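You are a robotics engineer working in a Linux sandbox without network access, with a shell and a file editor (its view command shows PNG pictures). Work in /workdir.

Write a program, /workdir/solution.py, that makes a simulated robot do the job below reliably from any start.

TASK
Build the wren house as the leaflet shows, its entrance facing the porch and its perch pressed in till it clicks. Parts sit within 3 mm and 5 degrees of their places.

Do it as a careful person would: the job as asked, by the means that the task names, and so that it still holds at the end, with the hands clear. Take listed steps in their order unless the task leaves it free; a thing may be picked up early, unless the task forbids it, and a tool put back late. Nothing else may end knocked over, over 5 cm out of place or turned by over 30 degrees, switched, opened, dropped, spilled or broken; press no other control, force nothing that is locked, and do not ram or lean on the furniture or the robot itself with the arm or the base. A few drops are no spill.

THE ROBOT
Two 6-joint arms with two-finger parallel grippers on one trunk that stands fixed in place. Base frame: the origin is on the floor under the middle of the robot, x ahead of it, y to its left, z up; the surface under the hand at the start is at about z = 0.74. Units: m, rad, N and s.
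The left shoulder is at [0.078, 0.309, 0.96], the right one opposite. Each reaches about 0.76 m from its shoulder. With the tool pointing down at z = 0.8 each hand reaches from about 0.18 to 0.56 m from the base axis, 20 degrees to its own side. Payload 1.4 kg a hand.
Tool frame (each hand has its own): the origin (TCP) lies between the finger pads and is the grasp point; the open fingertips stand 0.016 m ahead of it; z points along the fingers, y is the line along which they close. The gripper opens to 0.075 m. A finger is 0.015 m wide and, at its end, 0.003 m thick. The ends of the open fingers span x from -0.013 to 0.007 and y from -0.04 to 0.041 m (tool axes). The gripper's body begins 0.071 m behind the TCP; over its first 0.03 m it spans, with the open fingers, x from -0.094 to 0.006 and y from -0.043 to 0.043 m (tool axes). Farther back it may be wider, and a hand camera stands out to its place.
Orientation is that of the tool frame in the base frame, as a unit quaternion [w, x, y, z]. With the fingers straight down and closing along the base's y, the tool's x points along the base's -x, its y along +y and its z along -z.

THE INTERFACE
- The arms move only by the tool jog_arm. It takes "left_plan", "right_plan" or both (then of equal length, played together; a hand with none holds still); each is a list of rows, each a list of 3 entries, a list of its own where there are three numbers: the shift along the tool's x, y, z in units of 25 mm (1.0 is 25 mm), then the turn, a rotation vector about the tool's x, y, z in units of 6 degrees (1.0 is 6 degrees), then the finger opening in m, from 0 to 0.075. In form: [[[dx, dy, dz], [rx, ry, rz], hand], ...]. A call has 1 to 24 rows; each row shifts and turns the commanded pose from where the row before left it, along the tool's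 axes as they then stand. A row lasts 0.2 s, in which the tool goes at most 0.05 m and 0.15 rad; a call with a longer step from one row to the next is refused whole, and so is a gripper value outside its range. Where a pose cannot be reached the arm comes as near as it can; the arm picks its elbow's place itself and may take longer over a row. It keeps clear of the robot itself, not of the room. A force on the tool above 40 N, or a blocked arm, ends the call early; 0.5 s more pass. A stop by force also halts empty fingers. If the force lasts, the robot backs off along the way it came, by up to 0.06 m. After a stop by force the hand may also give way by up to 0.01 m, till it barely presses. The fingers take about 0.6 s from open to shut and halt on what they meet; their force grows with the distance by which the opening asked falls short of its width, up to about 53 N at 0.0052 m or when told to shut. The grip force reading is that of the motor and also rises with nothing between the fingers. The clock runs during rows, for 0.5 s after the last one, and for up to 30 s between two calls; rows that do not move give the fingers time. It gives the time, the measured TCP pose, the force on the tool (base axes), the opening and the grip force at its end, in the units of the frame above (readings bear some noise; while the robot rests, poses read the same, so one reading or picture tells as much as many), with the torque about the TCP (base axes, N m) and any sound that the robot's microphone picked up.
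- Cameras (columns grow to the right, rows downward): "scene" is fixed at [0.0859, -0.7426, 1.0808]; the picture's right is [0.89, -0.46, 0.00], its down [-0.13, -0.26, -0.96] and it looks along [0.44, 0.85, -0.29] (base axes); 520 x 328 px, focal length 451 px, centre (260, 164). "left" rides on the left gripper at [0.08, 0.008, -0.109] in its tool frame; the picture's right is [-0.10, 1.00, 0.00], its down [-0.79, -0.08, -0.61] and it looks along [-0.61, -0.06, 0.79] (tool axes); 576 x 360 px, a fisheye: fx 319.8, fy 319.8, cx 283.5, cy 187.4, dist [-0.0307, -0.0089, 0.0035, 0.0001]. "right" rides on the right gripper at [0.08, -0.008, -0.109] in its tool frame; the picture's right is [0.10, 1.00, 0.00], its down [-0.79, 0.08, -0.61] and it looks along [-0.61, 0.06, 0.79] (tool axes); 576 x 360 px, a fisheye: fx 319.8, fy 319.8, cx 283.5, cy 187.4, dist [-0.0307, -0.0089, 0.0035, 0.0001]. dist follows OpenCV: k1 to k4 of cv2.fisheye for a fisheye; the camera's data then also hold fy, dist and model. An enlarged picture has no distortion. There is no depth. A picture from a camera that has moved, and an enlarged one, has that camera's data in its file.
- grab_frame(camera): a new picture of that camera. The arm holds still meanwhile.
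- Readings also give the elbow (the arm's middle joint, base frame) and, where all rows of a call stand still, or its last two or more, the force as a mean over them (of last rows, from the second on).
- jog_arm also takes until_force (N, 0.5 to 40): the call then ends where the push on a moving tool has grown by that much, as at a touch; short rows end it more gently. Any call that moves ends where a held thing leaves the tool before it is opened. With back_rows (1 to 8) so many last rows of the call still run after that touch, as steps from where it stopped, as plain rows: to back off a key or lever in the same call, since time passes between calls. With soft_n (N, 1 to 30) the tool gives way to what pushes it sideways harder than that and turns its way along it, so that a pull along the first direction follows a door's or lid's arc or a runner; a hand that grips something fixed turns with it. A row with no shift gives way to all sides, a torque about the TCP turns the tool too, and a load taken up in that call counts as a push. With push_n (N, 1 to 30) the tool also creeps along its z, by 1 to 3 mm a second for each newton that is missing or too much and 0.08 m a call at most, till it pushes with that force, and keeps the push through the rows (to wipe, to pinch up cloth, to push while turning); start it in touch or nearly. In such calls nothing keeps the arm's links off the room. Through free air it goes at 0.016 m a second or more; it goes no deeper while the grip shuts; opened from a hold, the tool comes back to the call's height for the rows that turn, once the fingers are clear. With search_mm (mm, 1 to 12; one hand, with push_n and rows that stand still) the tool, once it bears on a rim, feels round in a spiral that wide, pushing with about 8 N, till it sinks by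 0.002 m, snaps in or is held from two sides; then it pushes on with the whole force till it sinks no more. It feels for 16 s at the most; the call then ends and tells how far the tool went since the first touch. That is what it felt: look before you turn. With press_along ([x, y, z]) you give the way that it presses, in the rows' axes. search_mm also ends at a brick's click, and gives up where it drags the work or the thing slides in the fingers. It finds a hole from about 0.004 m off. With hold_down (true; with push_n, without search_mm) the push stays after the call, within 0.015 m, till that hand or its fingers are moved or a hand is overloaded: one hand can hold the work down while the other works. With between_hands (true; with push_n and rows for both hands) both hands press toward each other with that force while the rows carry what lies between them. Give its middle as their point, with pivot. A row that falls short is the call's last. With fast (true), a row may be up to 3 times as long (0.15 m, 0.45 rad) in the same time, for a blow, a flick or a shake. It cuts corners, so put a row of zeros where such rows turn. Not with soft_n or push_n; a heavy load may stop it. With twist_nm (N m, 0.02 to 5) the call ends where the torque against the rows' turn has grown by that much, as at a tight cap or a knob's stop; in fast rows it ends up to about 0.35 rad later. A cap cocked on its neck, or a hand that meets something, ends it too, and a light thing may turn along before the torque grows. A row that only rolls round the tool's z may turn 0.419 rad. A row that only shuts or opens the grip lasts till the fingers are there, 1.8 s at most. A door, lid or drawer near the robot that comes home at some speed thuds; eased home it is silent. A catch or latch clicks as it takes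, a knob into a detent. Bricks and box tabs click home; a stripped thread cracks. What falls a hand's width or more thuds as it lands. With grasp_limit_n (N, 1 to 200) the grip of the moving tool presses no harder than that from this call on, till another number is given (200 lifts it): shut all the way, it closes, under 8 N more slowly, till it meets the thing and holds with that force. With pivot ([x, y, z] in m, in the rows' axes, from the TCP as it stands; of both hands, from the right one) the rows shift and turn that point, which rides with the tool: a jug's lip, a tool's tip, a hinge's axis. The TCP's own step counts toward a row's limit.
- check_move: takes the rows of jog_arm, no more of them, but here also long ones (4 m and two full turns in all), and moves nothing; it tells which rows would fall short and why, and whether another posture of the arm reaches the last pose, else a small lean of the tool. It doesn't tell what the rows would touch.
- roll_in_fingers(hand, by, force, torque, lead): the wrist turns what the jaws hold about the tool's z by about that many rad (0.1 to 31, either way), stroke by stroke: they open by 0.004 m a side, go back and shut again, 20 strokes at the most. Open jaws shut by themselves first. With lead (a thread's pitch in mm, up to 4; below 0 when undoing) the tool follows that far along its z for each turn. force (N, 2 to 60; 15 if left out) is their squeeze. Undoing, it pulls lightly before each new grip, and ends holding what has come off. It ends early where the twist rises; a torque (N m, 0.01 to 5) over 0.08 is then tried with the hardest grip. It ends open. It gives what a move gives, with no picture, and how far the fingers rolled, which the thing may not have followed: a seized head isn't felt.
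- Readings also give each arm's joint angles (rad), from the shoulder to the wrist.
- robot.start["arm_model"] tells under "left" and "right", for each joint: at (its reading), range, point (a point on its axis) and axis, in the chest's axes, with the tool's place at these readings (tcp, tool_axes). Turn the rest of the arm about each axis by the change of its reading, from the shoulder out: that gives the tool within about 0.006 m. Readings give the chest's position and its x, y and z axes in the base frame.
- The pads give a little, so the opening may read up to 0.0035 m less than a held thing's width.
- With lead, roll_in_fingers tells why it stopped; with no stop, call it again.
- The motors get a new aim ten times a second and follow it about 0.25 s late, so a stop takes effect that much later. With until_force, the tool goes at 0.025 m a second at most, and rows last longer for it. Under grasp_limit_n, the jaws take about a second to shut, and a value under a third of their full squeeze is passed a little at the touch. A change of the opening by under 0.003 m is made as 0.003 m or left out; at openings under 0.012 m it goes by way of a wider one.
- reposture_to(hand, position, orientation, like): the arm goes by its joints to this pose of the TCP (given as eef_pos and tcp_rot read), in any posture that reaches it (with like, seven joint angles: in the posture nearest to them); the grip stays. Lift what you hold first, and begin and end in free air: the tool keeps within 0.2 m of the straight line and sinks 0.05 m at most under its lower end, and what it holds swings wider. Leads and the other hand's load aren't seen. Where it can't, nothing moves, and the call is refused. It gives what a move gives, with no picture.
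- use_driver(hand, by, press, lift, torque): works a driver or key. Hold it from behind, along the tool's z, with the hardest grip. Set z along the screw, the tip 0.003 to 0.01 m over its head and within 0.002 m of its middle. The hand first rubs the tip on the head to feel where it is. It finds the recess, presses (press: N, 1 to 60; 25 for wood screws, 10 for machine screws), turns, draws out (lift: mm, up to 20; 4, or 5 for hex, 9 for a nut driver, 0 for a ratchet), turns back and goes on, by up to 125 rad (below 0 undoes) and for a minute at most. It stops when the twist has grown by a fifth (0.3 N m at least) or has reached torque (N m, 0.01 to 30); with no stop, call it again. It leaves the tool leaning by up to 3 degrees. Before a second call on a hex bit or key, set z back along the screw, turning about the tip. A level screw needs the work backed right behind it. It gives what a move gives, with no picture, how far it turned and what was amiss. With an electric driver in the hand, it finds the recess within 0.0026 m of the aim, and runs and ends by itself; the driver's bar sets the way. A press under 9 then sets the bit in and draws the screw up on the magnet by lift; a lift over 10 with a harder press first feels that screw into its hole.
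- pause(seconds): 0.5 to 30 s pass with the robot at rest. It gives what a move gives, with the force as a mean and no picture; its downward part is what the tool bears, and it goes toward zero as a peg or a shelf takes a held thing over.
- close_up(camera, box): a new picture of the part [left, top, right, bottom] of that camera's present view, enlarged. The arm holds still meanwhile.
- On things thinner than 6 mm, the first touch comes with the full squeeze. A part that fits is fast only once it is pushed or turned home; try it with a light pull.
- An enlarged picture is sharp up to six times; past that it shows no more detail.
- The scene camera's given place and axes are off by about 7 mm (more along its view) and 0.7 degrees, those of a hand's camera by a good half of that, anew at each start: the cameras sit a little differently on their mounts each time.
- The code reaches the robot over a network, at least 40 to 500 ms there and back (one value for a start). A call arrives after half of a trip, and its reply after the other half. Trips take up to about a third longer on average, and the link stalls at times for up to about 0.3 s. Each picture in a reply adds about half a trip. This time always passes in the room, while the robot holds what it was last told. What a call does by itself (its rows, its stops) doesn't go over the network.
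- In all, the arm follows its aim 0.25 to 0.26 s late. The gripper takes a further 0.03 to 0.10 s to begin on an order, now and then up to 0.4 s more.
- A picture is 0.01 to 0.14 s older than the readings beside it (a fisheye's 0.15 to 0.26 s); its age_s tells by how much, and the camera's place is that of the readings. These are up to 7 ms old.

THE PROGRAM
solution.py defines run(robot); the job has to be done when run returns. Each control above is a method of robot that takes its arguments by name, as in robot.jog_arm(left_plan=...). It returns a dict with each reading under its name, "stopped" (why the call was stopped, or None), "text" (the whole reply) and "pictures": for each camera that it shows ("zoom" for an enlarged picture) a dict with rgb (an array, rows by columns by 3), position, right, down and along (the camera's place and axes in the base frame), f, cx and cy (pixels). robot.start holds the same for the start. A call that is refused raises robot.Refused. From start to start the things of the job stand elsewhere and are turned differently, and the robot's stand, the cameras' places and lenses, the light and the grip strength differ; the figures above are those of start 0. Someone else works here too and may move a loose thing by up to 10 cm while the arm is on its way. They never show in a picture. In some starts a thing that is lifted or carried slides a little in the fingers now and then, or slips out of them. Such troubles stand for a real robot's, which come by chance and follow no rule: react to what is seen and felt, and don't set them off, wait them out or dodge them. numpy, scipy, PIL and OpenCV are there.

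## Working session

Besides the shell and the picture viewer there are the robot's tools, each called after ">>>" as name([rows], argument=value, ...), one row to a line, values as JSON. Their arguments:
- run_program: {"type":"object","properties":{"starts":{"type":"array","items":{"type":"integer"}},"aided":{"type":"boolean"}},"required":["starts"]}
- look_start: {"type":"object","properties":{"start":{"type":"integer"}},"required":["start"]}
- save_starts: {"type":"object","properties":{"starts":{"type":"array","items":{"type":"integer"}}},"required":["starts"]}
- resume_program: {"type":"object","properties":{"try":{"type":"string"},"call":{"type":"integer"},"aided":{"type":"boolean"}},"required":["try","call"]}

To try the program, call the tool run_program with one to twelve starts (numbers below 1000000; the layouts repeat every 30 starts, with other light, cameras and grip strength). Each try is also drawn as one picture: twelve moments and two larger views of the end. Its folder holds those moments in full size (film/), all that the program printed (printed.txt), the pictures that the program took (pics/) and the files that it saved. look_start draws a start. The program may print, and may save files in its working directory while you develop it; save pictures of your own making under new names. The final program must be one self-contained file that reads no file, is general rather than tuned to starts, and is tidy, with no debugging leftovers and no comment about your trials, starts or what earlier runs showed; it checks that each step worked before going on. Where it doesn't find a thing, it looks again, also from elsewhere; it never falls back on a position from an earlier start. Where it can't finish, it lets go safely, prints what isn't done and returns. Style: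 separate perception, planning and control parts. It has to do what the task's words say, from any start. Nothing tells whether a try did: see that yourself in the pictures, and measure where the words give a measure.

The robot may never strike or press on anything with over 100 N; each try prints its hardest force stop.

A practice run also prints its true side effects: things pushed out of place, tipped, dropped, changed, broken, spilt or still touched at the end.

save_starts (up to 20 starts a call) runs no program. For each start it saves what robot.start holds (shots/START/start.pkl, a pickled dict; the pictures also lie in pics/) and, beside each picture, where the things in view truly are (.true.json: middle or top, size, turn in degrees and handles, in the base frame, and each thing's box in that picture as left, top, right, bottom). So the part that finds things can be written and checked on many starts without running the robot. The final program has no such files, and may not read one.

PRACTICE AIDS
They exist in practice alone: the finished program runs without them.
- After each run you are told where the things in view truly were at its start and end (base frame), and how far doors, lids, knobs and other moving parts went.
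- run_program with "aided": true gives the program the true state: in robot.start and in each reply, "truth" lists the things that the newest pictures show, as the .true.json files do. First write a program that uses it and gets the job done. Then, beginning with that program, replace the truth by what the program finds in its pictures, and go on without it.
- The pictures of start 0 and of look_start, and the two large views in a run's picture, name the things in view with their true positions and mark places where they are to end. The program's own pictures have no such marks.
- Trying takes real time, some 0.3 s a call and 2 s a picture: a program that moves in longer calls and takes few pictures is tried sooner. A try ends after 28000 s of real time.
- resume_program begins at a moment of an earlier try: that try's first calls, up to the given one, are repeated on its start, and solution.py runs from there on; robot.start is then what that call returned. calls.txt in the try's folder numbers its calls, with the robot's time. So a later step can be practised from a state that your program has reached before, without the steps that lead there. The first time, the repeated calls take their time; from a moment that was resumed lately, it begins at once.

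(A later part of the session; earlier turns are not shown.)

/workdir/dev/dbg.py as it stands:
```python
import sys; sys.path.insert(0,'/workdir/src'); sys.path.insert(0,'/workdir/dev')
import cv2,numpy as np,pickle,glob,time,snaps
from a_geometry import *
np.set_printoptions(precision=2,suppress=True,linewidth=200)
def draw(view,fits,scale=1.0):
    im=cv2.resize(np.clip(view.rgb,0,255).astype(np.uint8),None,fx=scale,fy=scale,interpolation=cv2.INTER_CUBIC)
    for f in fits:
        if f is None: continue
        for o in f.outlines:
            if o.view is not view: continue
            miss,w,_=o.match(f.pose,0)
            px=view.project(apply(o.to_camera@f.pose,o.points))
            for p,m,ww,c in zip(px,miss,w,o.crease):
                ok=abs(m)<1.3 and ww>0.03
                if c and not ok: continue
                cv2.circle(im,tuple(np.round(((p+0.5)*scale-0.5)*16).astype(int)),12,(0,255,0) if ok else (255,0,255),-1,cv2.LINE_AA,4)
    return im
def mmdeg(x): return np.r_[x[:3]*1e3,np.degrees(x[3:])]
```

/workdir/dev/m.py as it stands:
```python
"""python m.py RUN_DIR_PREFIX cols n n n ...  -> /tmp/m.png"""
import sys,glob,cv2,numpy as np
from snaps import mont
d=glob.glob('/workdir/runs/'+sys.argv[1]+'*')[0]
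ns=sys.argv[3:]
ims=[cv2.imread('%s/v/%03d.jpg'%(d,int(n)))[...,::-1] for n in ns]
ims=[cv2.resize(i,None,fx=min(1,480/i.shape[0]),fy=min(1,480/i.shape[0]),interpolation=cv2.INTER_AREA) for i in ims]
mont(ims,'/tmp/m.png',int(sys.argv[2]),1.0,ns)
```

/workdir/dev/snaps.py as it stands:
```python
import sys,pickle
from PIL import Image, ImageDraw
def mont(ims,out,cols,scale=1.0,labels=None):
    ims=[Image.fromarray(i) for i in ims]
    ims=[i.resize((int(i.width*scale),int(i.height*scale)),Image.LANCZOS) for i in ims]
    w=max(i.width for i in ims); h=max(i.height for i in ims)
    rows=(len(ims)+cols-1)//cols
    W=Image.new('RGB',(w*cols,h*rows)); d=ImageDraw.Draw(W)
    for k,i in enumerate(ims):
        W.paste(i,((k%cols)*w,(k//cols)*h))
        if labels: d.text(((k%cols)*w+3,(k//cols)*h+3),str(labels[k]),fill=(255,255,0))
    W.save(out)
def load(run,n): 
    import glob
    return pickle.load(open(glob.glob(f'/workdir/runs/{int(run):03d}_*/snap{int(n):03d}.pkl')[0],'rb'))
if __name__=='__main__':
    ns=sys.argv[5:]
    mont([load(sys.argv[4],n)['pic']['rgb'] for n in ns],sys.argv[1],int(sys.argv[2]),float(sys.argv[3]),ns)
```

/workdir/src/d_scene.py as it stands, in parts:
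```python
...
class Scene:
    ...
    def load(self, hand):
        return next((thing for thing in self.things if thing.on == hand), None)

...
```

```bash
cd /workdir/src; cat c_vision.py; cat ../dev/hooks.py ../dev/mock.py ../dev/rp.py
```

```text
from b_parts import *

# ======================================================================================================================
# Perception: finding the models in pictures
# ======================================================================================================================

# Colours, as lines with a width in the plane (log R/G, log B/G), once the bench top has been balanced to BENCH_HUE
BENCH_HUE = np.array([-0.17, -0.19])
HUES = {"orange": ((0.45, -0.36), (0.74, -0.80), 0.085), "red": ((0.80, -0.07), (1.40, -0.30), 0.13),
        "cream": ((0.03, -0.17), (0.14, -0.33), 0.06), "teal": ((-0.50, -0.02), (-1.30, -0.05), 0.10),
        "wood": ((0.22, -0.36), (0.50, -0.78), 0.065), "grey": ((0.0, 0.03), (0.15, -0.11), 0.06)}


def hue_of(rgb):
    logs = np.log(rgb + 6.0)
    return logs[..., [0, 2]] - logs[..., 1:2]


def colour_cast(pictures):
    """How far the colour of the green bench top lies off its usual one in these pictures."""
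    rgb = np.vstack([cv2.blur(p["rgb"].astype(np.float32), (3, 3))[::2, ::2].reshape(-1, 3) for p in pictures])
    hue = hue_of(rgb[rgb.max(1) > 45])
    a, b = hue.T
    green = (a < -0.03) & (a > -0.45) & (a + b < -0.24) & (a + b > -0.48)
    return np.median(hue[green], axis=0) - BENCH_HUE if green.sum() > 500 else np.zeros(2)


def camera_of(picture):
    axes = np.array([picture["right"], picture["down"], picture["along"]]).T
    return pose(Rotation.from_matrix(axes).as_matrix(), picture["position"])


class View:
    """One picture of a hand's camera, taken at the joint angles q with the fingers gap apart.

    camera and tool are the poses of these two in the base frame, as far as they are known.
    """

    def __init__(self, picture, cast, hand, q, gap):
        self.rgb = picture["rgb"].astype(np.float32)
        self.size = np.array(self.rgb.shape[1::-1])
        self.f = np.array([picture["f"], picture.get("fy", picture["f"])], float)
        self.dist = picture["dist"] if picture.get("model") == "fisheye" else None
        self.centre = np.array([picture["cx"], picture["cy"]], float) - 0.5
        self.hue = hue_of(cv2.GaussianBlur(self.rgb, (0, 0), 0.8)) - np.float32(cast)
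        self.hand, self.q, self.fingers = hand, q, hand_shape(gap)
        self.camera, self.tool, self._maps = SAME, None, {}

    def own_hand(self):
        return [] if self.tool is None else [(self.fingers, self.tool)]

    def _bend(self, angle):
        k, a2 = self.dist, angle * angle
        return angle * (1 + a2 * (k[0] + a2 * (k[1] + a2 * (k[2] + a2 * k[3]))))

    def project(self, P):
        """The pixels of points given in the camera's frame."""
        if self.dist is None:
            return P[..., :2] / np.maximum(P[..., 2:], 1e-3) * self.f + self.centre
        r = np.hypot(P[..., 0], P[..., 1]) + 1e-9
        return P[..., :2] * (self._bend(np.minimum(np.arctan2(r, P[..., 2]), 1.5)) / r)[..., None] * self.f + self.centre

    def rays(self, pixels):
        m = (np.asarray(pixels, float) - self.centre) / self.f
        if self.dist is None:
            return unit(np.c_[m, np.ones(len(m))])
        r = np.linalg.norm(m, axis=1, keepdims=True) + 1e-12
        angle = r.copy()
        for _ in range(6):
            angle += r - self._bend(angle)
        return np.c_[m / r * np.sin(angle), np.cos(angle)]

    def inside(self, pixels, margin=3):
        return ((pixels > margin) & (pixels < self.size - 1 - margin)).all(-1)

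    def likeness(self, colour):
        """For each pixel, from 0 to 1, how well it has that colour."""
        if colour not in self._maps:
            a, b, width = HUES[colour]
            d = np.subtract(b, a, dtype=np.float32)
            u, v = self.hue[..., 0] - np.float32(a[0]), self.hue[..., 1] - np.float32(a[1])
            s = np.clip((u * d[0] + v * d[1]) / (d @ d), 0, 1)
            self._maps[colour] = np.exp(-((u - s * d[0]) ** 2 + (v - s * d[1]) ** 2) / np.float32(2 * width ** 2))
        return self._maps[colour]

    def covered(self, bodies):
        """A picture that is 1 where these bodies, a list of (shape, pose), appear."""
        mask = np.zeros(self.rgb.shape[:2], np.float32)
        for shape, T in bodies:
            for corners in shape.corners:
                P = apply(inv(self.camera) @ T, corners)
                if P[:, 2].min() > 0.005:
                    pixels = np.clip(self.project(P), -5000, 5000).astype(np.int32)
                    cv2.fillConvexPoly(mask, cv2.convexHull(pixels), 1)
        return cv2.dilate(mask, np.ones((5, 5)))

    def filling(self, shape, T, known):
        """How much of where a shape at T would appear has its colour, without being one of the known bodies."""
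        inside = cv2.erode(self.covered([(shape, T)]), np.ones((7, 7))) * (1 - self.covered(self.own_hand()))
        return (inside * (self.likeness(shape.main_colour) > 0.3) * (1 - self.covered(known))).sum() / (inside.sum() + 1)


def sample(image, pixels):
    return cv2.remap(image, pixels.astype(np.float32), None, cv2.INTER_LINEAR, borderMode=cv2.BORDER_REPLICATE)


def hidden(P, bodies, slack=0.0008):
    """Which of the points P lie behind one of the bodies, all in the camera's frame."""
    reach = np.linalg.norm(P, axis=1)
    rays = P / reach[:, None]
    out = np.zeros(len(P), bool)
    for shape, T in bodies:
        middle = apply(T, shape.middle)
        near = np.flatnonzero(~out & (middle @ middle - (rays @ middle) ** 2 < shape.radius ** 2))
        if not len(near):
            continue
        eye, local = -T[:3, 3] @ T[:3, :3], rays[near] @ T[:3, :3]
        for planes in shape.solids:
            rate = local @ planes[:, :3].T
            rate[np.abs(rate) < 1e-9] = 1e-9
            t = -(planes[:, :3] @ eye + planes[:, 3]) / rate
            enter = np.where(rate < 0, t, 0.0).max(1)
            leave = np.minimum(np.where(rate > 0, t, np.inf).min(1), reach[near])
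            out[near[leave - enter > slack]] = True
    return out


def placed(group, T):
    return [(shape, T @ S) for shape, S in group]


class Outline:
    """The edge points of a group, a list of (shape, pose), that a view should show when the group stands at T."""

    def __init__(self, view, group, T, others=(), whole=False):
        self.view, self.to_camera = view, inv(view.camera)
        T = self.to_camera @ T
        bodies, rows = placed(group, T), []
        for (shape, S), (_, W) in zip(group, bodies):
            sight = unit(-W[:3, 3] @ W[:3, :3] - shape.points)
            f1, f2 = (shape.n1 * sight).sum(1), (shape.n2 * sight).sum(1)
            front, back = np.maximum(f1, f2), np.minimum(f1, f2)
            crease = (shape.kind == SHARP) & (back > 0)
            keep = np.where(shape.kind == RIM, f1 > 0.25, (front > 0) & ((back <= 0) | (crease & (back > 0.1))))
            outward = np.where(shape.kind[:, None] == RIM, shape.n2, shape.n1 + shape.n2)
            rows.append(np.c_[apply(S, shape.points), shape.along @ S[:3, :3].T, outward @ S[:3, :3].T,
                              shape.kind, crease, shape.colour][keep])
        rows = np.vstack(rows)
        P = apply(T, rows[:, :3])
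        keep = (P[:, 2] > 0.02) & (whole | view.inside(view.project(P)))
        keep[keep] = ~hidden(P[keep], bodies + placed([*others, *([] if whole else view.own_hand())], self.to_camera))
        rays = unit(P) @ T[:3, :3]
        across = np.cross(rays, rows[:, 3:6])
        keep &= np.linalg.norm(across, axis=1) > 0.2
        rows, P, across = rows[keep], P[keep], unit(across[keep])
        self.points, self.pixels = rows[:, :3], view.project(P)
        self.across = across * np.where((across * rows[:, 6:9]).sum(1) < 0, -1, 1)[:, None]
        step, out = (view.project(P + 1e-4 * v @ T[:3, :3].T) - self.pixels for v in (rows[:, 3:6], self.across))
        normal = unit(step[:, ::-1] * [1, -1] + 1e-12)
        self.normal = normal * np.where((out * normal).sum(1) < 0, -1, 1)[:, None]
        self.per_mm = view.f[0] * MM / np.linalg.norm(P, axis=1)
        self.rim, self.crease, self.colour = rows[:, 9] == RIM, rows[:, 10] > 0, rows[:, 11].astype(int)

    def __len__(self):
        return len(self.points)

    def likeness(self, pixels, rows=slice(None)):
        """How well the pixels, a row of them for each point, have that point's colour."""
        out = np.zeros(pixels.shape[:2], np.float32)
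        for colour in np.unique(self.colour[rows]):
            mine = self.colour[rows] == colour
            out[mine] = sample(self.view.likeness(COLOURS[colour]), pixels[mine])
        return out

    def silhouette(self, count):
        """The indices of about so many points on the outer contour."""
        rows = np.flatnonzero(~self.crease & ~self.rim)
        return rows[::max(1, len(rows) // count)]

    def find_edges(self, reach):
        """Finds, across each point, the three likeliest edges: their offsets in pixels and their merits."""
        pad = 7
        s = np.arange(-2 * reach - pad, 2 * reach + pad + 1) * 0.5
        line = self.pixels[:, None] + s[None, :, None] * self.normal[:, None]
        side = self.normal[:, None, ::-1] * [1, -1]
        rgb = sum(sample(self.view.rgb, line + k * side) for k in (-1.0, 0.0, 1.0)) / 3
        slope = np.linalg.norm(gaussian_filter1d(rgb, 1.4, axis=1, order=1), axis=2) * 2
        strength = slope / (gaussian_filter1d(rgb.max(2), 6, axis=1) + 25)
        self.lit = rgb[:, len(s) // 2 - 4].max(1) > 32
        like = self.likeness(line)
        inner = np.maximum(np.roll(like, 4, 1), np.roll(like, 7, 1))
        outer = np.minimum(np.roll(like, -4, 1), np.roll(like, -7, 1))
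        fits = np.where(self.crease[:, None], 0.6 * np.minimum(inner, outer),
                        inner * np.where(self.rim[:, None], 1.0, 1 - 0.75 * outer))
        merit = fits * strength / (strength + 0.04) * (strength > 0.012)
        before, after = np.roll(slope, 1, 1), np.roll(slope, -1, 1)
        merit[(slope < before) | (slope <= after) | ~self.view.inside(line, 1)] = 0
        merit[:, :pad] = merit[:, -pad:] = 0
        offsets = s + 0.25 * (before - after) / np.minimum(before - 2 * slope + after, -1e-6)
        best = np.argsort(-merit, axis=1)[:, :3]
        self.merit = np.take_along_axis(merit, best, 1)
        self.offsets = np.where(self.merit > 0.02, np.take_along_axis(offsets, best, 1), 1e3)

    def match(self, T, scale):
        """Misses against the best edges, in units of their scatter; their weights; their slopes by a twist of T."""
        T = self.to_camera @ T
        P = apply(T, self.points)
        pixels = self.view.project(P)
        scatter = np.maximum(scale, np.hypot(0.9, 0.3 * self.per_mm))[:, None]
        slopes = np.stack([((self.view.project(P + 1e-5 * axis) - pixels) * self.normal).sum(1) / 1e-5
                           for axis in T[:3, :3].T], 1) / scatter
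        misses = (self.offsets - ((pixels - self.pixels) * self.normal).sum(1)[:, None]) / scatter
        weights = self.merit / (1 + misses ** 2) ** 2
        pick = np.argmax(weights, 1)[:, None]
        return (np.take_along_axis(misses, pick, 1)[:, 0], np.take_along_axis(weights, pick, 1)[:, 0],
                np.c_[slopes, np.cross(self.points, slopes)])


class Fit:
    """The pose near a guess at which the edges of a group lie best on those in the views.

    share is the part of its visible contour that was found, and count the number of points; information and pull
    are the curvature and the slope of the evidence there, by a twist of the pose.
    """

    TRUST = 0.4

    def __init__(self, views, group, guess, covariance, others=(), reach=14, prior=None):
        prior, stiffness = guess if prior is None else prior, np.linalg.inv(covariance)
        self.pose, self.outlines, self.count, self.share = guess, [], 0, 0.0
        self.information, self.pull = np.zeros((6, 6)), np.zeros(6)
        for reach in [r for r in (24, 14, 7) if r <= reach] + [4, 3]:
            self.outlines = [o for o in (Outline(view, group, self.pose, others) for view in views) if len(o)]
            if not self.outlines:
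                return
            for outline in self.outlines:
                outline.find_edges(reach)
            for scale in np.geomspace(0.7, 0.3, 4) * reach:
                self._weigh(scale)
                strain = stiffness @ twist_of(inv(prior) @ self.pose)
                self.pose = self.pose @ twist(np.linalg.solve(self.information + stiffness, self.pull - strain))
        miss, weight = self._weigh(0)
        found = (np.abs(miss) < 1.3) & (weight > 0.03)
        contour = np.concatenate([~o.crease for o in self.outlines]) & (found | np.concatenate([o.lit for o in self.outlines]))
        self.count, self.share = int(found[contour].sum()), float(found[contour].sum() / max(1, contour.sum()))

    def _weigh(self, scale):
        miss, weight, J = (np.concatenate(x) for x in zip(*(o.match(self.pose, scale) for o in self.outlines)))
        JW = J.T * weight * self.TRUST
        self.information, self.pull = JW @ J, JW @ miss
        return miss, weight

    @property
    def merit(self):
        """Grows with the points found and falls with those missed."""
        return self.count * (1 - 1.5 * (1 / max(self.share, 0.01) - 1))


def align_by_colour(view, group, T, degrees, others=()):
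    """Turns a group about the camera, by up to so many degrees, till its contour has its colour just inside."""
    outline = Outline(view, group, T, others)
    rows = outline.silhouette(250)
    if len(rows) < 20:
        return T
    rays = unit(apply(outline.to_camera @ T, outline.points[rows]))
    middle = unit(rays.mean(0))
    u = unit(np.cross(middle, [0, 1, 0]))
    grid = np.radians(np.linspace(-degrees, degrees, 29))
    turns = np.array([a * u + b * np.cross(middle, u) for a in grid for b in grid])
    pixels = view.project(rays[:, None] + np.cross(turns[None], rays[:, None]))
    depth = (grid[1] - grid[0]) * view.f[0] * outline.normal[rows, None]
    score = sum(outline.likeness(pixels - k * depth, rows) - outline.likeness(pixels + k * depth, rows) for k in (0.8, 1.6))
    score = (score * view.inside(pixels)).mean(0) - 0.1 * (turns ** 2).sum(1) / grid[-1] ** 2
    return view.camera @ pose(rot(turns[np.argmax(score)])) @ outline.to_camera @ T


def coloured_spots(view, colour, height, step, known):
    """The cells of a level grid at that height which the view shows in this colour, but for the known bodies."""
    mask = (view.likeness(colour) > 0.45) & (view.covered(known + view.own_hand()) == 0)
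    rows, columns = np.nonzero(cv2.dilate(cv2.erode(mask.astype(np.uint8), np.ones((5, 5))), np.ones((13, 13))))
    rays = view.rays(np.c_[columns, rows]) @ view.camera[:3, :3].T
    reach = (height - view.camera[2, 3]) / np.minimum(rays[:, 2], -1e-6)
    spots = (view.camera[:3, 3] + reach[:, None] * rays)[(reach > 0) & (reach < 0.62)]
    spots = spots[(spots[:, 0] > 0.13) & (spots[:, 0] < 0.9) & (np.abs(spots[:, 1]) < 0.7), :2]
    return np.unique(np.round(spots / step), axis=0) * step


def guess_poses(views, group, rest, spots, headings, step, count, known):
    """The likeliest poses of a group that lies as rest does, with rest's origin at one of the spots.

    A pose is judged by the colours just inside and just outside of its contour, but where the known bodies are.
    """
    open_parts = [1 - view.covered(known + view.own_hand()) for view in views]
    tiles = np.floor(spots / max(0.13, 12 * step))
    rated = []
    for tile in np.unique(tiles, axis=0):
        mine = np.c_[spots, np.zeros(len(spots))][(tiles == tile).all(1)]
        middle = mine.mean(0)
        for heading in headings:
            T = pose(None, middle) @ turn("z", heading) @ rest
            score = np.zeros(len(mine))
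            for view, open_part in zip(views, open_parts):
                outline = Outline(view, group, T, whole=True)
                rows = outline.silhouette(45)
                if len(rows) < 10:
                    continue
                moves = (mine - middle) @ outline.to_camera[:3, :3].T
                inner, outer = (view.project(apply(outline.to_camera @ T, outline.points[rows] + k * step *
                                                   outline.across[rows])[:, None] + moves) for k in (-1.1, 1.1))
                seen = view.inside(inner) * view.inside(outer) * sample(open_part, inner) * sample(open_part, outer)
                score += (seen * (outline.likeness(inner, rows) - outline.likeness(outer, rows) - 0.25)).mean(0)
            rated += [(score[k], pose(None, mine[k] - middle) @ T) for k in np.argsort(-score)[:2]]
    best = []
    for score, T in sorted(rated, key=lambda row: -row[0]):
        if score > 0.06 and len(best) < count and all(max(apart(T, other)[0] * MM / step / 3, apart(T, other)[1] / 25) > 1
                                                      for other in best):
            best.append(T)
    return best
"""Development hooks: log calls, draw fits."""
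import sys,time,pickle,traceback,cv2,numpy as np,os
def wrap(G):
    run0=G['run']; np.set_printoptions(precision=1,suppress=True,linewidth=220)
    def run(robot):
        out=sys.stdout; log=open('log.txt','w',buffering=1); sys.stdout=log; os.makedirs('v',exist_ok=True)
        S={'n':0,'b':None,'calls':0}; MM=1e-3
        def md(x): return np.r_[x[:3]*1e3,np.degrees(x[3:])]
        def nm(a):
            if isinstance(a,G['Thing']): return a.shape.name
            if isinstance(a,G['Shape']): return a.name
            if isinstance(a,str): return a
            if isinstance(a,G['Grip']): return 'grip%s'%md(G['twist_of'](a.tool))
            return ''
        def trace(cls,name):
            f=getattr(cls,name,None)
            if f is None: return
            def g(self,*a,**k):
                S['b']=self; print('%6.1f #%d %s %s'%(self.control.reply['time'],S['calls'],name.upper(),' '.join(nm(x) for x in a)))
                if name in('fetch','deliver','lay_floor','find') and G.get('STOP_AT') and G['STOP_AT'](name,a): raise KeyboardInterrupt
                return f(self,*a,**k)
            setattr(cls,name,g)
        for n,f in list(vars(G['Builder']).items()):
            if callable(f) and n not in('__init__','go','views','see','see_load','left_to_do','step','park'): trace(G['Builder'],n)
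        note=G['Control']._note
        def _note(self,r,steps):
            q0=dict(self.scene.q); note(self,r,steps); S['calls']+=1
            extra=[l for l in r['text'].split('\n') if not l.startswith(('left_','right_','time','chest','left joints','right joints'))]
            for h in G['HANDS']:
                if h in S.get('hands',()):
                    T=self.scene.tool(h); e=md(G['twist_of'](G['inv'](self.scene.tool(h,S['goal'][h]))@T))
                    print('       %s p%s lag%s F%s gap %.1f %s'%(h[0],T[:3,3]*1e3,e,self.force(h),self.scene.gap[h]*1e3,S.get('opt') or ''),r['stopped'] or '',' / '.join(extra))
        G['Control']._note=_note
        play=G['Control']._play
        def _play(self,paths,**k):
            S['hands']=list(paths); S['goal']={h:np.array(p[-1]) for h,p in paths.items()}; S['opt']=k
            return play(self,paths,**k)
        G['Control']._play=_play
        look=G['Control'].look
        def _look(self,hand,box=None):
            v=look(self,hand,box); v.cast=self.casts[hand]; v.gap=self.scene.gap[hand]; S['n']+=1; S['calls']+=1; v.n=S['n']; v.im=np.clip(v.rgb,0,255).astype(np.uint8).copy(); cv2.imwrite('v/%03d.jpg'%v.n,v.im[...,::-1]); return v
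        G['Control'].look=_look
        def draw(f):
            for o in f.outlines:
                v=o.view; miss,w,_=o.match(f.pose,0); px=v.project(G['apply'](o.to_camera@f.pose,o.points))
                for p,m,ww,c in zip(px,miss,w,o.crease):
                    ok=abs(m)<1.3 and ww>0.03
                    if ok or not c: cv2.circle(v.im,tuple(np.round(np.clip(p,-9e3,9e3)*16).astype(int).tolist()),12,(0,255,0) if ok else (255,0,255),-1,cv2.LINE_AA,4)
                cv2.imwrite('v/%03d.jpg'%v.n,v.im[...,::-1])
        fit0=G['Scene']._fit
        def _fit(self,*a,**k):
            f=fit0(self,*a,**k); S.setdefault('fits',[]).append(f); return f
        G['Scene']._fit=_fit
        def seen(name):
            f0=getattr(G['Scene'],name)
            def g(self,views,thing,*a,**k):
                root=self.root(thing); S['fits']=[]; h=views[0].hand; miss=root.missing
                if name=='sight' and miss: return None
                before=None if root.local is None else G['inv'](self.tool(h,views[0].q))@self.where(root)
                if os.path.exists('/workdir/dev/KEEP') and S['n']>10:
                    pickle.dump(dict(name=name,views=[{k:getattr(v,k) for k in('n','hand','q','cast','gap')} for v in views],state=dump(self),thing=self.things.index(thing)),open('v/%03d_%s_%d.pkl'%(views[0].n,name,self.things.index(thing)),'wb'))
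                f=f0(self,views,thing,*a,**k); best=f or max(S['fits'],key=lambda f:f.merit,default=None)
                d='' if f is None or before is None else md(G['twist_of'](G['inv'](before)@G['inv'](self.tool(h,views[0].q))@self.where(root)))
                if best is not None and (f or name=='sight'): draw(best)
                if best is not None and (best.count>25 or f): print('         v%03d %s %s %s %.2f/%d'%(f.outlines[0].view.n if f else views[0].n,name,root.shape.name,'ok' if f else 'FAIL',best.share,best.count),d)
                return f
            setattr(G['Scene'],name,g)
        def dump(sc):
            return dict(errors=sc.errors,cov=sc.covariance,q=sc.q,gap=sc.gap,mounts=sc.mounts,things=[(t.on if not isinstance(t.on,G['Thing']) else sc.things.index(t.on),t.local,t.missing) for t in sc.things])
        for n in('sight','search','search_wide'): seen(n)
        ff=G['Scene'].find_fingers
        def find_fingers(self,v):
            m=self.mounts[v.hand]; r=ff(self,v); print('         v%03d fingers'%v.n,r,md(G['twist_of'](G['inv'](m)@self.mounts[v.hand]))); return r
        G['Scene'].find_fingers=find_fingers
        def say(*a,**k):
            print('!!',*a,**k); print(*a,file=out,**k)
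        G['print']=say
        pickle.dump(robot.start,open('start.pkl','wb'))
        t0=time.process_time()
        try: run0(robot)
        except KeyboardInterrupt: pass
        except Exception: traceback.print_exc(file=log); print(traceback.format_exc()[-300:],file=out)
        if S['b']:
            sc=S['b'].scene; pickle.dump(dump(sc),open('end.pkl','wb'))
            print('errors',{h:np.degrees(sc.errors[h][:12]) for h in sc.errors},'cpu',time.process_time()-t0)
        sys.stdout=out
    return run
"""Kinematic stand-in for the robot, to shake out slips in the program's logic (no vision, no contact)."""
from dbg import *
import h_job; from h_job import *
import study,t_plan
class Mock:
    class Refused(Exception): pass
    def __init__(s,lay):
        s.start=pickle.load(open(f'/workdir/shots/{lay}/start.pkl','rb')); s.T={h:read_pose(s.start,h) for h in HANDS}; s.gap={h:0.075 for h in HANDS}; s.t=0; s.calls=0; s.pics=0
        s.X={h:inv(s.T[h])@camera_of(s.start['pictures'][h]) for h in HANDS}; s.width=0.01; s.nudges=0
    def jog_arm(s,left_plan=None,right_plan=None,**k):
        for h,p in zip(HANDS,(left_plan,right_plan)):
            for d,w,g in p or []:
                assert len(p)<=24 and np.linalg.norm(d)<=2 and np.linalg.norm(w)*np.radians(6)<=0.15 and 0<=g<=0.075,(d,w,g)
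                s.T[h]=s.T[h]@twist(np.r_[np.array(d)*0.025,np.array(w)*np.radians(6)]); s.gap[h]=g if g else (s.width if s.who==h else 0)
        s.t+=0.2*len(left_plan or right_plan)+0.8; s.calls+=1; s.nudges+=bool(left_plan and right_plan)
        r=dict(text='click' if s.nudges==3 else '',stopped=None,time=s.t)
        for h in HANDS:
            x,y,z,w=Rotation.from_matrix(s.T[h][:3,:3]).as_quat(); r.update({h+'_tcp_rot':[w,x,y,z],h+'_eef_pos':s.T[h][:3,3].tolist(),h+'_finger_gap':s.gap[h],h+'_force':[0,0,0]})
        return r
    def grab_frame(s,camera):
        C=s.T[camera]@s.X[camera]; p=dict(s.start['pictures'][camera],right=C[:3,0],down=C[:3,1],along=C[:3,2],position=C[:3,3]); s.pics+=1
        return dict(pictures={camera:p,'zoom':p})
    def close_up(s,camera,box): return s.grab_frame(camera)
def stock(self,views):
    for a,b in zip(self.things,t_plan.scene_of(LAY).things): a.missing=False; self.covariance[a.rows,a.rows]=1e-6; a.local=b.local
Scene.take_stock=stock; Scene.find_fingers=lambda s,v:True; Scene.sight=lambda s,*a,**k:True
take=Builder.take
def take2(self,thing,grip): self.control.robot.width=grip.width; self.control.robot.who=grip.hand; return take(self,thing,grip)
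Builder.take=take2
for LAY in [int(a) for a in sys.argv[1:]]:
    m=Mock(LAY); t0=time.time(); b=Builder(m); b.build(); print(LAY,'left',[s.name for s in b.left_to_do()],'sim %.0f calls %d pics %d cpu %.0f'%(m.t,m.calls,m.pics,time.time()-t0),flush=True)
"""Replays saved views and scene states."""
from dbg import *
import json,os
from h_job import *
def folder(run): return glob.glob('/workdir/runs/'+run+'*')[0]
def picture(d,n):
    f=[f for f in sorted(glob.glob(d+'/pics/*.png'),key=lambda f:int(os.path.basename(f).split('_')[0])) if not os.path.basename(f).startswith('000')][n-1]
    p=json.load(open(f[:-4]+'.json')); p['rgb']=cv2.imread(f)[...,::-1].copy(); return p
def restore(d,st):
    start=pickle.load(open(d+'/start.pkl','rb'))
    sc=Scene({h:Kinematics(start,h) for h in HANDS},st['mounts']); sc.errors,sc.covariance,sc.q,sc.gap=st['errors'],st['cov'],st['q'],st['gap']
    for t,(on,local,missing) in zip(sc.things,st['things']): t.on=sc.things[on] if isinstance(on,int) else on; t.local=local; t.missing=missing
    return sc
def load(f):
    d=os.path.dirname(os.path.dirname(f)); D=pickle.load(open(f,'rb')); sc=restore(d,D['state']); start=pickle.load(open(d+'/start.pkl','rb')); views=[]
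    for v in D['views']:
        pic=picture(d,v['n']); cast=v.get('cast')
        if cast is None: cast=colour_cast([start['pictures'][v['hand']],pic])
        views.append(View(pic,cast,v['hand'],v['q'],v.get('gap',sc.gap[v['hand']])))
    return sc,views,sc.things[D['thing']],D
def state(run,n,k=None): return load(sorted(glob.glob(folder(run)+'/v/%03d_*%s.pkl'%(n,'' if k is None else '_%d'%k)))[0])
```

```bash
cd /workdir/runs/017_start73; sed -n '/LAY_FLOOR/,$p' log.txt | grep -v "WITHDRAW\|RELEASE" | sed 's/^ *//; s/  */ /g' | cut -c1-140 | head -150
```

```text
16.1 #15 LAY_FLOOR 
16.1 #15 TAKE floor grip[ 65.2 0. 4. 127.3 127.3 -0. ]
r p[ 243.6 -411.7 1004.6] lag[ 1.6 -1.7 0.4 0.2 -0. 0.3] F[-1.4 0.2 -0.7] gap 75.0 
l p[ 257.1 339.5 1000.5] lag[-0. 0.4 -0.1 0.3 -0.3 -0.1] F[ 0.2 -0.1 0.1] gap 26.7 
l p[331. 142.1 797.1] lag[ 0.3 -2.7 0.7 0.1 -0.1 0.3] F[-0.6 0.6 0.7] gap 26.7 
v009 sight floor FAIL 0.26/85 
!! the floor is not where it was
32.8 #19 FIND floor
v010 sight tray ok 0.77/113 [ 0.3 -0.1 2.3 0.1 -0.3 0. ]
v010 search floor ok 0.99/271 [ 34.5 -56.6 -0.6 0.1 0.2 1.2]
32.8 #20 LAY_FLOOR 
32.8 #20 TAKE floor grip[ -0. 62.8 4. 0. 180. 0. ]
l p[330.8 142.1 796.9] lag[-0.3 0.1 0.2 0. -0.1 0.2] F[-0.7 0.2 0.8] gap 21.6 
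l p[308.6 125.1 797.7] lag[-1.8 -0.4 0.5 0.1 0.1 0.1] F[ 1.8 -1.2 -0.3] gap 21.6 
v011 sight floor ok 1.00/395 [ 0.4 -1.2 0.5 -0.3 0. -0. ]
l p[306. 124.3 767.9] lag[ 1.2 0.9 -0.9 -0.2 -0. -0.2] F[-0.4 -0.1 1.8] gap 21.6 
v012 sight floor ok 1.00/351 [-1.1 0.6 -0.4 0.1 0. -0.1]
l p[306.9 124.6 762.3] lag[ 0.3 0.4 -0.3 -0.2 -0. -0.3] F[-1.1 0.4 1.1] gap 21.6 
l p[307. 124.5 762.2] lag[-0. -0.1 0.2 0.1 -0. -0. ] F[-0.2 0.7 1.5] gap 14.3 
l p[282.5 123.2 762.4] lag[-1.7 -1.7 0.2 0.3 -0.2 -0.2] F[3.1 0.4 4.4] gap 14.3 
l p[282.1 123.3 762.3] lag[ 0.3 0.3 0.2 -0.1 -0.1 0.1] F[0.9 0.5 1. ] gap 22.3 
l p[280.9 124. 797.8] lag[ 0.6 1.3 0.5 -0.2 -0. 0. ] F[ 0.5 -0.2 -1.1] gap 22.3 
v013 sight floor ok 1.00/407 [ 0.7 -0.5 0. 0.1 0.3 0.2]
49.3 #31 FETCH plain gable
49.3 #31 TAKE plain gable grip[ 2.8 -0. 116. -178.5 0. 23.5]
l p[453.3 358.7 946.9] lag[ 2.4 -2.2 -2.8 0.4 0.1 0.2] F[-1.7 -0.2 0.3] gap 22.3 
l p[453.3 359.8 946.4] lag[-0.9 0.1 0.8 -0. -0.4 -0.3] F[-1.2 0.1 -0.1] gap 34.2 
v014 sight rack ok 0.86/664 [-2.5 -0.5 0.3 -0.1 0.4 -0.1]
l p[451. 362.6 885.2] lag[ 0.1 0.3 0.7 -0.2 0. 0.3] F[0.6 0.2 0.4] gap 34.2 
v015 sight rack ok 0.91/476 [-0.4 -0.4 -0.1 -0.1 0. 0. ]
l p[450.8 360.5 880.4] lag[ 1.9 0.2 -0.1 0. 0.2 -0.1] F[-0.4 0.9 0.6] gap 34.2 
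l p[450.2 361.7 879.5] lag[ 1.1 1. 1.1 -0.2 -0.1 0.2] F[-1.3 0. 0.6] gap 34.2 
l p[451.3 362.9 880.7] lag[-0.6 -0. 0.3 -0. 0.3 -0.1] F[-1.2 -0.1 0.2] gap 34.2 
l p[451.3 363.2 880.8] lag[-0.2 0.1 -0. -0. -0.1 -0. ] F[-0.3 -0.3 -0.4] gap 9.2 
l p[452. 363.7 916.7] lag[-0.5 -0.7 0.2 -0.2 0.1 -0. ] F[-0.6 -0.2 -1.9] gap 9.2 
61.8 #41 DELIVER plain gable
l p[286. 111.7 905. ] lag[ 1.6 1. -1. 0.1 -0.2 0.1] F[ 1.6 -0.9 -0.2] gap 9.2 
v016 sight floor ok 0.99/267 [-0.8 -0.3 -0.1 -0. 0.2 0. ]
v016 sight plain gable ok 0.75/119 [-0.7 -0.2 -0.2 -0.3 0.2 -0.2]
l p[286.8 111.7 893.7] lag[ 0.7 0.6 -0.2 0.2 -0.3 0.5] F[0.2 0.5 0.4] gap 9.2 
v017 sight floor ok 1.00/276 [ 0.2 0.8 -0.1 0.1 0. 0.1]
v017 sight plain gable ok 0.73/115 [-0.2 0. 0. 0. 0.1 0. ]
l p[288.9 111.1 889.3] lag[-0.4 -1.1 1.6 -0.2 0. -0.1] F[-2.2 1.4 -1. ] gap 9.2 
l p[287.2 111.9 890.8] lag[ 0.3 0.4 -0.1 -0.3 0.1 -0. ] F[ 1.7 -0.9 -0.1] gap 9.2 
l p[288.2 112.2 890. ] lag[-0.5 0.2 0.9 0.2 0.1 0. ] F[ 0. -0.4 -0.9] gap 9.2 
l p[287.3 112. 875.2] lag[-0.6 0.5 -2.4 0. -0.2 0.1] F[-0.7 0.7 2.1] gap 9.2 {'until_force': 10} stopped in row 7 (left hand): the force on 
l p[287.3 112. 875.2] lag[ 0. 0. -0. -0. 0. 0.] F[ 0.1 -0. 0.5] gap 23.3 
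l p[287.6 111.8 937.8] lag[ 0.2 -0.4 1.3 -0.1 0. 0. ] F[-0.2 -0.4 -0.6] gap 23.3 
75.3 #51 CHECK left plain gable 
v018 sight floor ok 0.99/236 [-0.1 -0.8 0.3 -0.1 0. -0. ]
v018 sight plain gable FAIL 0.69/117 
!! the plain gable is not where it was
75.3 #52 FIND plain gable
v019 sight floor ok 0.96/246 [-0. 0. 0. 0. 0. 0.]
v019 sight rack ok 0.92/558 [ 1.2 0.8 -0.3 0. -0.1 -0. ]
v019 search plain gable FAIL 0.55/72 
l p[242. 81. 939.4] lag[ 0.6 1.3 0.3 -0.2 0.1 -0.2] F[0. 0.5 0. ] gap 23.3 
l p[241.4 81.6 939.1] lag[ 0.1 0.8 0.3 -0.2 0. -0. ] F[-0.5 0.1 -0.1] gap 74.5 
v020 sight floor ok 0.92/344 [ 0.3 0.2 -0.1 0. -0. 0.1]
v020 sight rack ok 0.95/191 [ 0.1 -0.2 -0.2 -0. -0. 0. ]
v020 sight tray ok 0.92/36 [-0.6 0.5 0.1 0.1 0. -0.1]
v020 search plain gable ok 0.82/153 [ -0.7 -1. -0.7 -0.5 -0.3 -179.6]
79.1 #56 FETCH plain gable
79.1 #56 TAKE plain gable grip[ -0. 0. 115. 0. 180. 0.]
l p[241.7 81.5 939.2] lag[ 0.2 -0.4 0.2 0.1 0.1 -0. ] F[ 0.2 -0.3 0.4] gap 34.7 
l p[289.1 113. 937.1] lag[ 0.3 0.2 -0.2 -0.1 -0.2 -0.1] F[-1.7 0.4 -0.1] gap 34.7 
v021 sight plain gable ok 0.82/166 [ 0.1 0.3 0. 0. -0. -0.1]
l p[290.2 112.5 877.8] lag[-0.3 -0.9 0.1 0.4 -0.1 0.4] F[-1.5 0.4 0.4] gap 34.7 
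v022 sight plain gable ok 0.77/148 [-0.2 -0.3 -0. -0. 0. -0.1]
l p[289.1 113.6 872.3] lag[ 0. 0.7 0.6 0.1 -0.3 0.2] F[-0.1 0.4 0.3] gap 34.7 
l p[289.4 113.4 871.8] lag[-0.1 -0.3 0.5 -0.2 -0.1 -0.2] F[-1.1 0.6 0.1] gap 9.2 
l p[288.3 113.2 907.8] lag[ 1. 0.4 0.1 -0.2 0.1 0.1] F[ 1.3 0.3 -2.1] gap 9.2 
88.5 #64 DELIVER plain gable
l p[290. 113.5 902.7] lag[-0.7 0.2 -0.1 -0. -0.3 0.1] F[-0.4 -0.1 -0.6] gap 9.2 
v023 sight floor ok 0.99/348 [ 0.2 0. 0. 0. -0. 0.1]
v023 sight plain gable FAIL 0.70/121 
!! the plain gable is not seen in the hand
89.9 #66 DELIVER plain gable
l p[288.4 113.2 901.8] lag[ 0.9 0.7 0.8 -0. 0.2 0.2] F[ 1.9 -0.1 -1.1] gap 9.2 
v024 sight floor ok 1.00/330 [-0.7 -0.2 0.2 -0. 0.1 -0.1]
v024 sight plain gable ok 0.72/124 [-1.5 -0.2 0.6 -0.1 0.4 -0.3]
l p[290.4 112.5 891. ] lag[-0.1 -0.9 0. 0.1 0.1 -0.1] F[-0.7 0.1 0.9] gap 9.2 
v025 sight floor ok 0.99/365 [ 0.3 0.4 -0.2 0.1 -0. 0. ]
v025 sight plain gable ok 0.73/126 [-0. 0. 0.1 0. -0. 0. ]
l p[290.4 113.6 888.1] lag[-0.5 0. -0.2 -0. -0.3 -0.1] F[-0.1 -1.1 0.9] gap 9.2 
l p[290.2 113.2 887.1] lag[-0.1 -0.2 0.8 -0.3 0.2 0.4] F[ 1.4 -0.9 -0.1] gap 9.2 
l p[289.6 113.4 871.8] lag[ 0.1 0.3 -1.9 0.1 0. 0. ] F[ 0.3 -0.3 0.5] gap 9.2 {'until_force': 10} stopped in row 7 (left hand): the force on
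l p[289.6 113.4 871.8] lag[ 0. -0. 0. -0. 0. -0.1] F[ 0.2 -0.1 0.1] gap 23.1 
l p[288.6 114. 934.9] lag[ 0.5 1. 0.8 -0.1 0.1 0.1] F[-0.3 -0.7 -2.3] gap 23.1 
100.3 #75 CHECK left plain gable 
v026 sight floor ok 0.94/329 [-0.5 -0.1 -0. -0. 0.1 -0.1]
v026 sight plain gable ok 0.77/132 [-0.7 0.8 -1.8 0.3 0.7 0. ]
100.3 #76 FETCH wall
100.3 #76 TAKE wall grip[ 2.8 -0. 83. -178.5 0. 23.5]
l p[309.2 374.2 897.8] lag[-0.1 -2.3 -1.7 0.3 -0. -0. ] F[-0.7 -0.3 0.4] gap 23.1 
l p[308.8 374.5 897.7] lag[-0.2 0.4 0.3 -0. -0.1 -0.1] F[1.6 0.4 0.5] gap 34.2 
v027 sight rack ok 0.96/462 [-1.2 -0.4 0.7 -0. 0.2 -0. ]
l p[304.4 374.9 853.7] lag[ 0.4 2.3 -0.3 0. 0.1 -0.2] F[-0.4 -0.7 1.1] gap 34.2 
v028 sight rack ok 0.95/482 [-1.2 -0.4 0.5 -0. 0.2 0.1]
l p[305.1 374.4 846.6] lag[ 1.3 1.3 1.6 -0.3 -0.1 0.1] F[0.3 0.3 0. ] gap 34.2 
l p[306.4 374.4 847.7] lag[ 0.8 0. 0.5 -0. 0.2 0.3] F[-0.2 -0.2 -1.1] gap 34.2 
l p[307.3 374.7 848.6] lag[-0.6 -0.8 -0.8 0.1 -0. -0. ] F[-0.4 -0.5 -0.3] gap 9.0 
l p[307.5 375. 884.4] lag[ 0.1 -0.3 0.4 -0.3 0.1 0. ] F[-0.3 -0.3 -0.9] gap 9.0 
111.7 #85 DELIVER wall
l p[403.5 126. 896.9] lag[ 2.9 55.3 -27.1 -5.2 6.3 -1.7] F[-2.2 1.5 -0.5] gap 9.0 
l p[360.3 90.1 872.7] lag[ 0.2 0. -1.2 -0.4 0.2 -0.2] F[ 1.5 -0.9 0.1] gap 9.0 
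v029 sight floor ok 0.94/318 [-1.2 1. 0.2 0.2 0.3 0.1]
v029 sight wall ok 0.76/67 [ 1. 1.1 -1.3 0.2 0.2 -0.7]
l p[358.1 93.4 861.5] lag[-0.8 -0.5 0.3 -0. -0.1 0.2] F[ 1.3 -1.9 -0.4] gap 9.0 
v030 sight floor ok 0.94/348 [ 0.8 0.3 -0. 0. -0. 0.1]
v030 sight wall ok 0.95/53 [-0.2 -0.2 -0.2 -0.2 0.4 -0.1]
l p[358.9 97.2 857.8] lag[ 0.3 1.9 0.9 0. -0.1 0.1] F[-1.9 0.1 2. ] gap 9.0 
l p[357.9 97. 858.3] lag[ 0.6 0.9 0.4 -0.2 0.2 0. ] F[ 0.1 0.5 -1.4] gap 9.0 
l p[357.2 95.9 859.8] lag[-0.5 -0.2 -0.9 -0. -0.4 0.1] F[-0.7 0.9 -1. ] gap 9.0 
l p[357.7 96.3 858.6] lag[-0. 0.4 0.2 -0.1 0.1 -0.1] F[-1.2 0.8 -0.5] gap 9.0 
l p[357.9 96.2 858.1] lag[ -4.5 0.6 -16.7 -0.2 0.1 -0.2] F[0.3 0.4 1.3] gap 9.0 {'until_force': 10} stopped in row 3 (left hand): the force 
l p[357.7 95.4 861.9] lag[-0.6 -0. 1. 0.5 -0.2 0.2] F[ 1.2 -0.8 -1. ] gap 9.0 
!! the wall did not go in, by 15 mm
128.7 #96 DELIVER wall
l p[361.2 89. 872. ] lag[ 1. -0.4 0.6 0.1 0.1 -0.1] F[-0.8 1.4 -1.8] gap 9.0 
v031 sight floor ok 0.95/341 [-0.4 0.5 -0.3 0.1 0.1 0.1]
v031 sight wall ok 0.84/66 [-0.1 -0. -0.1 -0. 0.2 -0. ]
l p[359.7 92.4 861.9] lag[-2.1 0.1 0.5 0.3 -0.1 0.4] F[ 2.2 -1.4 -0.9] gap 9.0 
v032 sight floor ok 0.93/346 [ 0.3 0.1 0.2 -0. -0. 0.1]
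v032 sight wall ok 0.72/57 [ 0. -0.1 0.1 -0.1 0. -0.1]
l p[359. 96.7 858.5] lag[-0.2 1.7 0.4 -0.4 -0.3 -0.2] F[ 0.5 -1.5 -0.3] gap 9.0 
l p[358.1 96.6 858.4] lag[ 0.3 0.8 0.3 -0. -0.2 -0. ] F[ 0.3 1.3 -0.1] gap 9.0 
l p[358.1 96.3 858.4] lag[ 0.1 0.7 0.5 -0.1 0.2 0.1] F[-1.8 1.5 1.2] gap 9.0 
l p[357.5 95.9 859.2] lag[-0.2 -0. -0.3 -0. -0.3 0.2] F[2.2 0.1 0.9] gap 9.0 
l p[357.9 95.6 858.4] lag[ -4.8 0.1 -16.9 -0.5 -0.3 0.1] F[0.4 0.1 2.7] gap 9.0 {'until_force': 10} stopped in row 3 (left hand): the force 
l p[356.1 94.4 862.9] lag[-0.7 -2.1 0.1 0.6 0. -0.1] F[-0.1 -0.2 -1.1] gap 9.0 
!! the wall did not go in, by 16 mm
138.1 #106 DELIVER wall
l p[362.2 89.2 872.2] lag[ 0.8 0.5 0.4 0.3 0.1 -0.5] F[-1.6 0.7 -1.4] gap 9.0 
v033 sight floor ok 0.94/338 [-0.5 0.2 -0.1 0. 0.1 0. ]
v033 sight wall ok 0.85/69 [ 0. 0.1 -0. 0.1 -0. -0. ]
l p[358.8 93.2 861.9] lag[-0.9 -0.3 0.1 0.1 -0.2 -0.1] F[ 1.9 -1.1 -0.5] gap 9.0 
v034 sight floor ok 0.92/343 [ 0.6 -0. 0.1 -0. -0. 0.1]
v034 sight wall ok 0.90/53 [ 0.1 -0.1 0.1 -0.1 -0.1 -0.1]
l p[358.8 97. 858.7] lag[ 0.1 1.6 -0. -0.2 -0. 0.4] F[ 1.8 -1.7 0.3] gap 9.0 
l p[357.6 96.7 858.5] lag[ 0.5 0.4 0.1 0. -0.1 0.3] F[ 1.6 -0.1 0.6] gap 9.0 
l p[357.5 96.7 857.8] lag[ -3.6 0.3 -16.7 -0.1 -0.1 0.3] F[0.1 1.9 1.8] gap 9.0 {'until_force': 10} stopped in row 3 (left hand): the force 
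l p[357.3 95. 862.9] lag[-0.8 -0.8 0.1 0.1 0.1 -0.4] F[-1.2 0.1 -1. ] gap 9.0 
!! the wall did not go in, by 15 mm
l p[373.1 69.9 877.2] lag[-1.2 0.2 0.2 0. 0.3 -0.3] F[-2.4 0.7 -0.7] gap 9.0 
l p[ 242.7 408.9 1005.2] lag[ 2.1 -1.2 -0.2 0.2 -0.2 -0.1] F[ 1.5 0.1 -0.5] gap 9.0 
r p[ 244. -412.2 1004.5] lag[-0. -0. 0. 0. -0. -0.] F[ 0.2 0. -0.1] gap 75.0 
errors {'left': array([ 2.2, -0.4, -0.4, -0.4, 1.4, 1.7, 0. , 0.1, 0. , 0.6, 1.4, 0. ]), 'right': array([-2.1, 0.4, -0.3, 4.3, 0.1, 2. , 0. 
```

```bash
cd /workdir/dev; python m.py 017_start73 2 17 18 26 30
```

```text
(no output)
```

View /tmp/m.png

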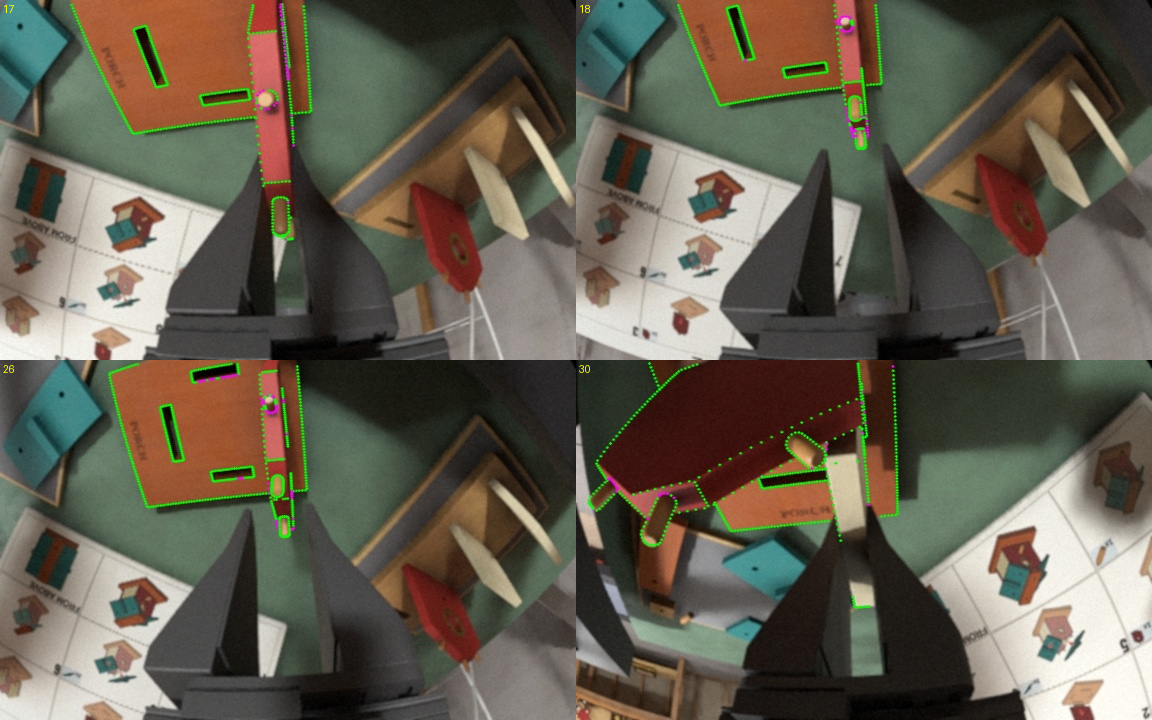

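```bash
cd /workdir; python -c "
import json
d=json.load(open('shots/1/pics/000_scene.true.json'))
for t in (d if isinstance(d,list) else d.get('things',d)): print(t)
" | cut -c1-420; sed -n '92,100p' runs/017_start73/calls.txt | cut -c1-200; ls runs/017_start73
```

```text
{'name': 'wren house floor', 'centre': [0.454, -0.018, 0.749], 'size': [0.15, 0.17, 0.018], 'yaw': 101.0, 'tilt': 0, 'foot_top_z': [0.74, 0.758], 'box': [178, 186, 280, 236]}
{'name': 'plain gable', 'centre': [0.495, 0.239, 0.828], 'size': [0.11, 0.153, 0.01], 'yaw': -100.0, 'tilt': 90, 'foot_top_z': [0.751, 0.904], 'box': [183, 117, 201, 174]}
{'name': 'entrance gable', 'centre': [0.426, 0.251, 0.828], 'size': [0.11, 0.153, 0.01], 'yaw': -100.0, 'tilt': 90, 'foot_top_z': [0.751, 0.904], 'box': [157, 120, 174, 178]}
{'name': 'wren house wall', 'centre': [0.352, 0.264, 0.803], 'size': [0.088, 0.105, 0.01], 'yaw': -100.0, 'tilt': 90, 'foot_top_z': [0.751, 0.856], 'box': [130, 138, 144, 182]}
{'name': 'roof panel', 'centre': [0.451, -0.229, 0.759], 'size': [0.078, 0.152, 0.02], 'yaw': -95.0, 'tilt': 0, 'foot_top_z': [0.749, 0.769], 'box': [242, 224, 333, 267]}
{'name': 'wren house wall', 'centre': [0.283, 0.277, 0.803], 'size': [0.088, 0.105, 0.01], 'yaw': -100.0, 'tilt': 90, 'foot_top_z': [0.751, 0.856], 'box': [102, 141, 115, 186]}
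{'name': 'roof panel', 'centre': [0.481, -0.355, 0.759], 'size': [0.078, 0.152, 0.02], 'yaw': -116.0, 'tilt': 0, 'foot_top_z': [0.749, 0.769], 'box': [298, 250, 402, 288]}
{'name': 'ridge beam', 'centre': [0.295, -0.24, 0.758], 'size': [0.046, 0.16, 0.018], 'yaw': -5.0, 'tilt': 0, 'foot_top_z': [0.749, 0.767], 'box': [186, 243, 253, 303]}
{'name': 'perch', 'centre': [0.347, -0.282, 0.755], 'size': [0.012, 0.012, 0.045], 'yaw': 144.0, 'tilt': 90, 'foot_top_z': [0.749, 0.761], 'box': [244, 270, 271, 279]}
{'name': 'roof parts board', 'centre': [0.391, -0.283, 0.751], 'size': [0.25, 0.3, 0.023], 'yaw': -95.0, 'tilt': 0, 'foot_top_z': [0.74, 0.763], 'box': [171, 221, 399, 328]}
{'name': 'slotted wall board', 'centre': [0.387, 0.258, 0.752], 'size': [0.2, 0.3, 0.025], 'yaw': -100.0, 'tilt': 0, 'foot_top_z': [0.74, 0.765], 'box': [109, 162, 219, 205]}
92 125.4 s jog_arm
93 126.5 s jog_arm
94 127.6 s jog_arm
95 128.7 s jog_arm
96 130.1 s jog_arm
97 130.2 s grab_frame
98 131.5 s jog_arm
99 131.6 s grab_frame
100 132.7 s jog_arm
calls.txt
end.pkl
film
film.png
log.txt
pics
printed.txt
solution.py
start.pkl
v
```

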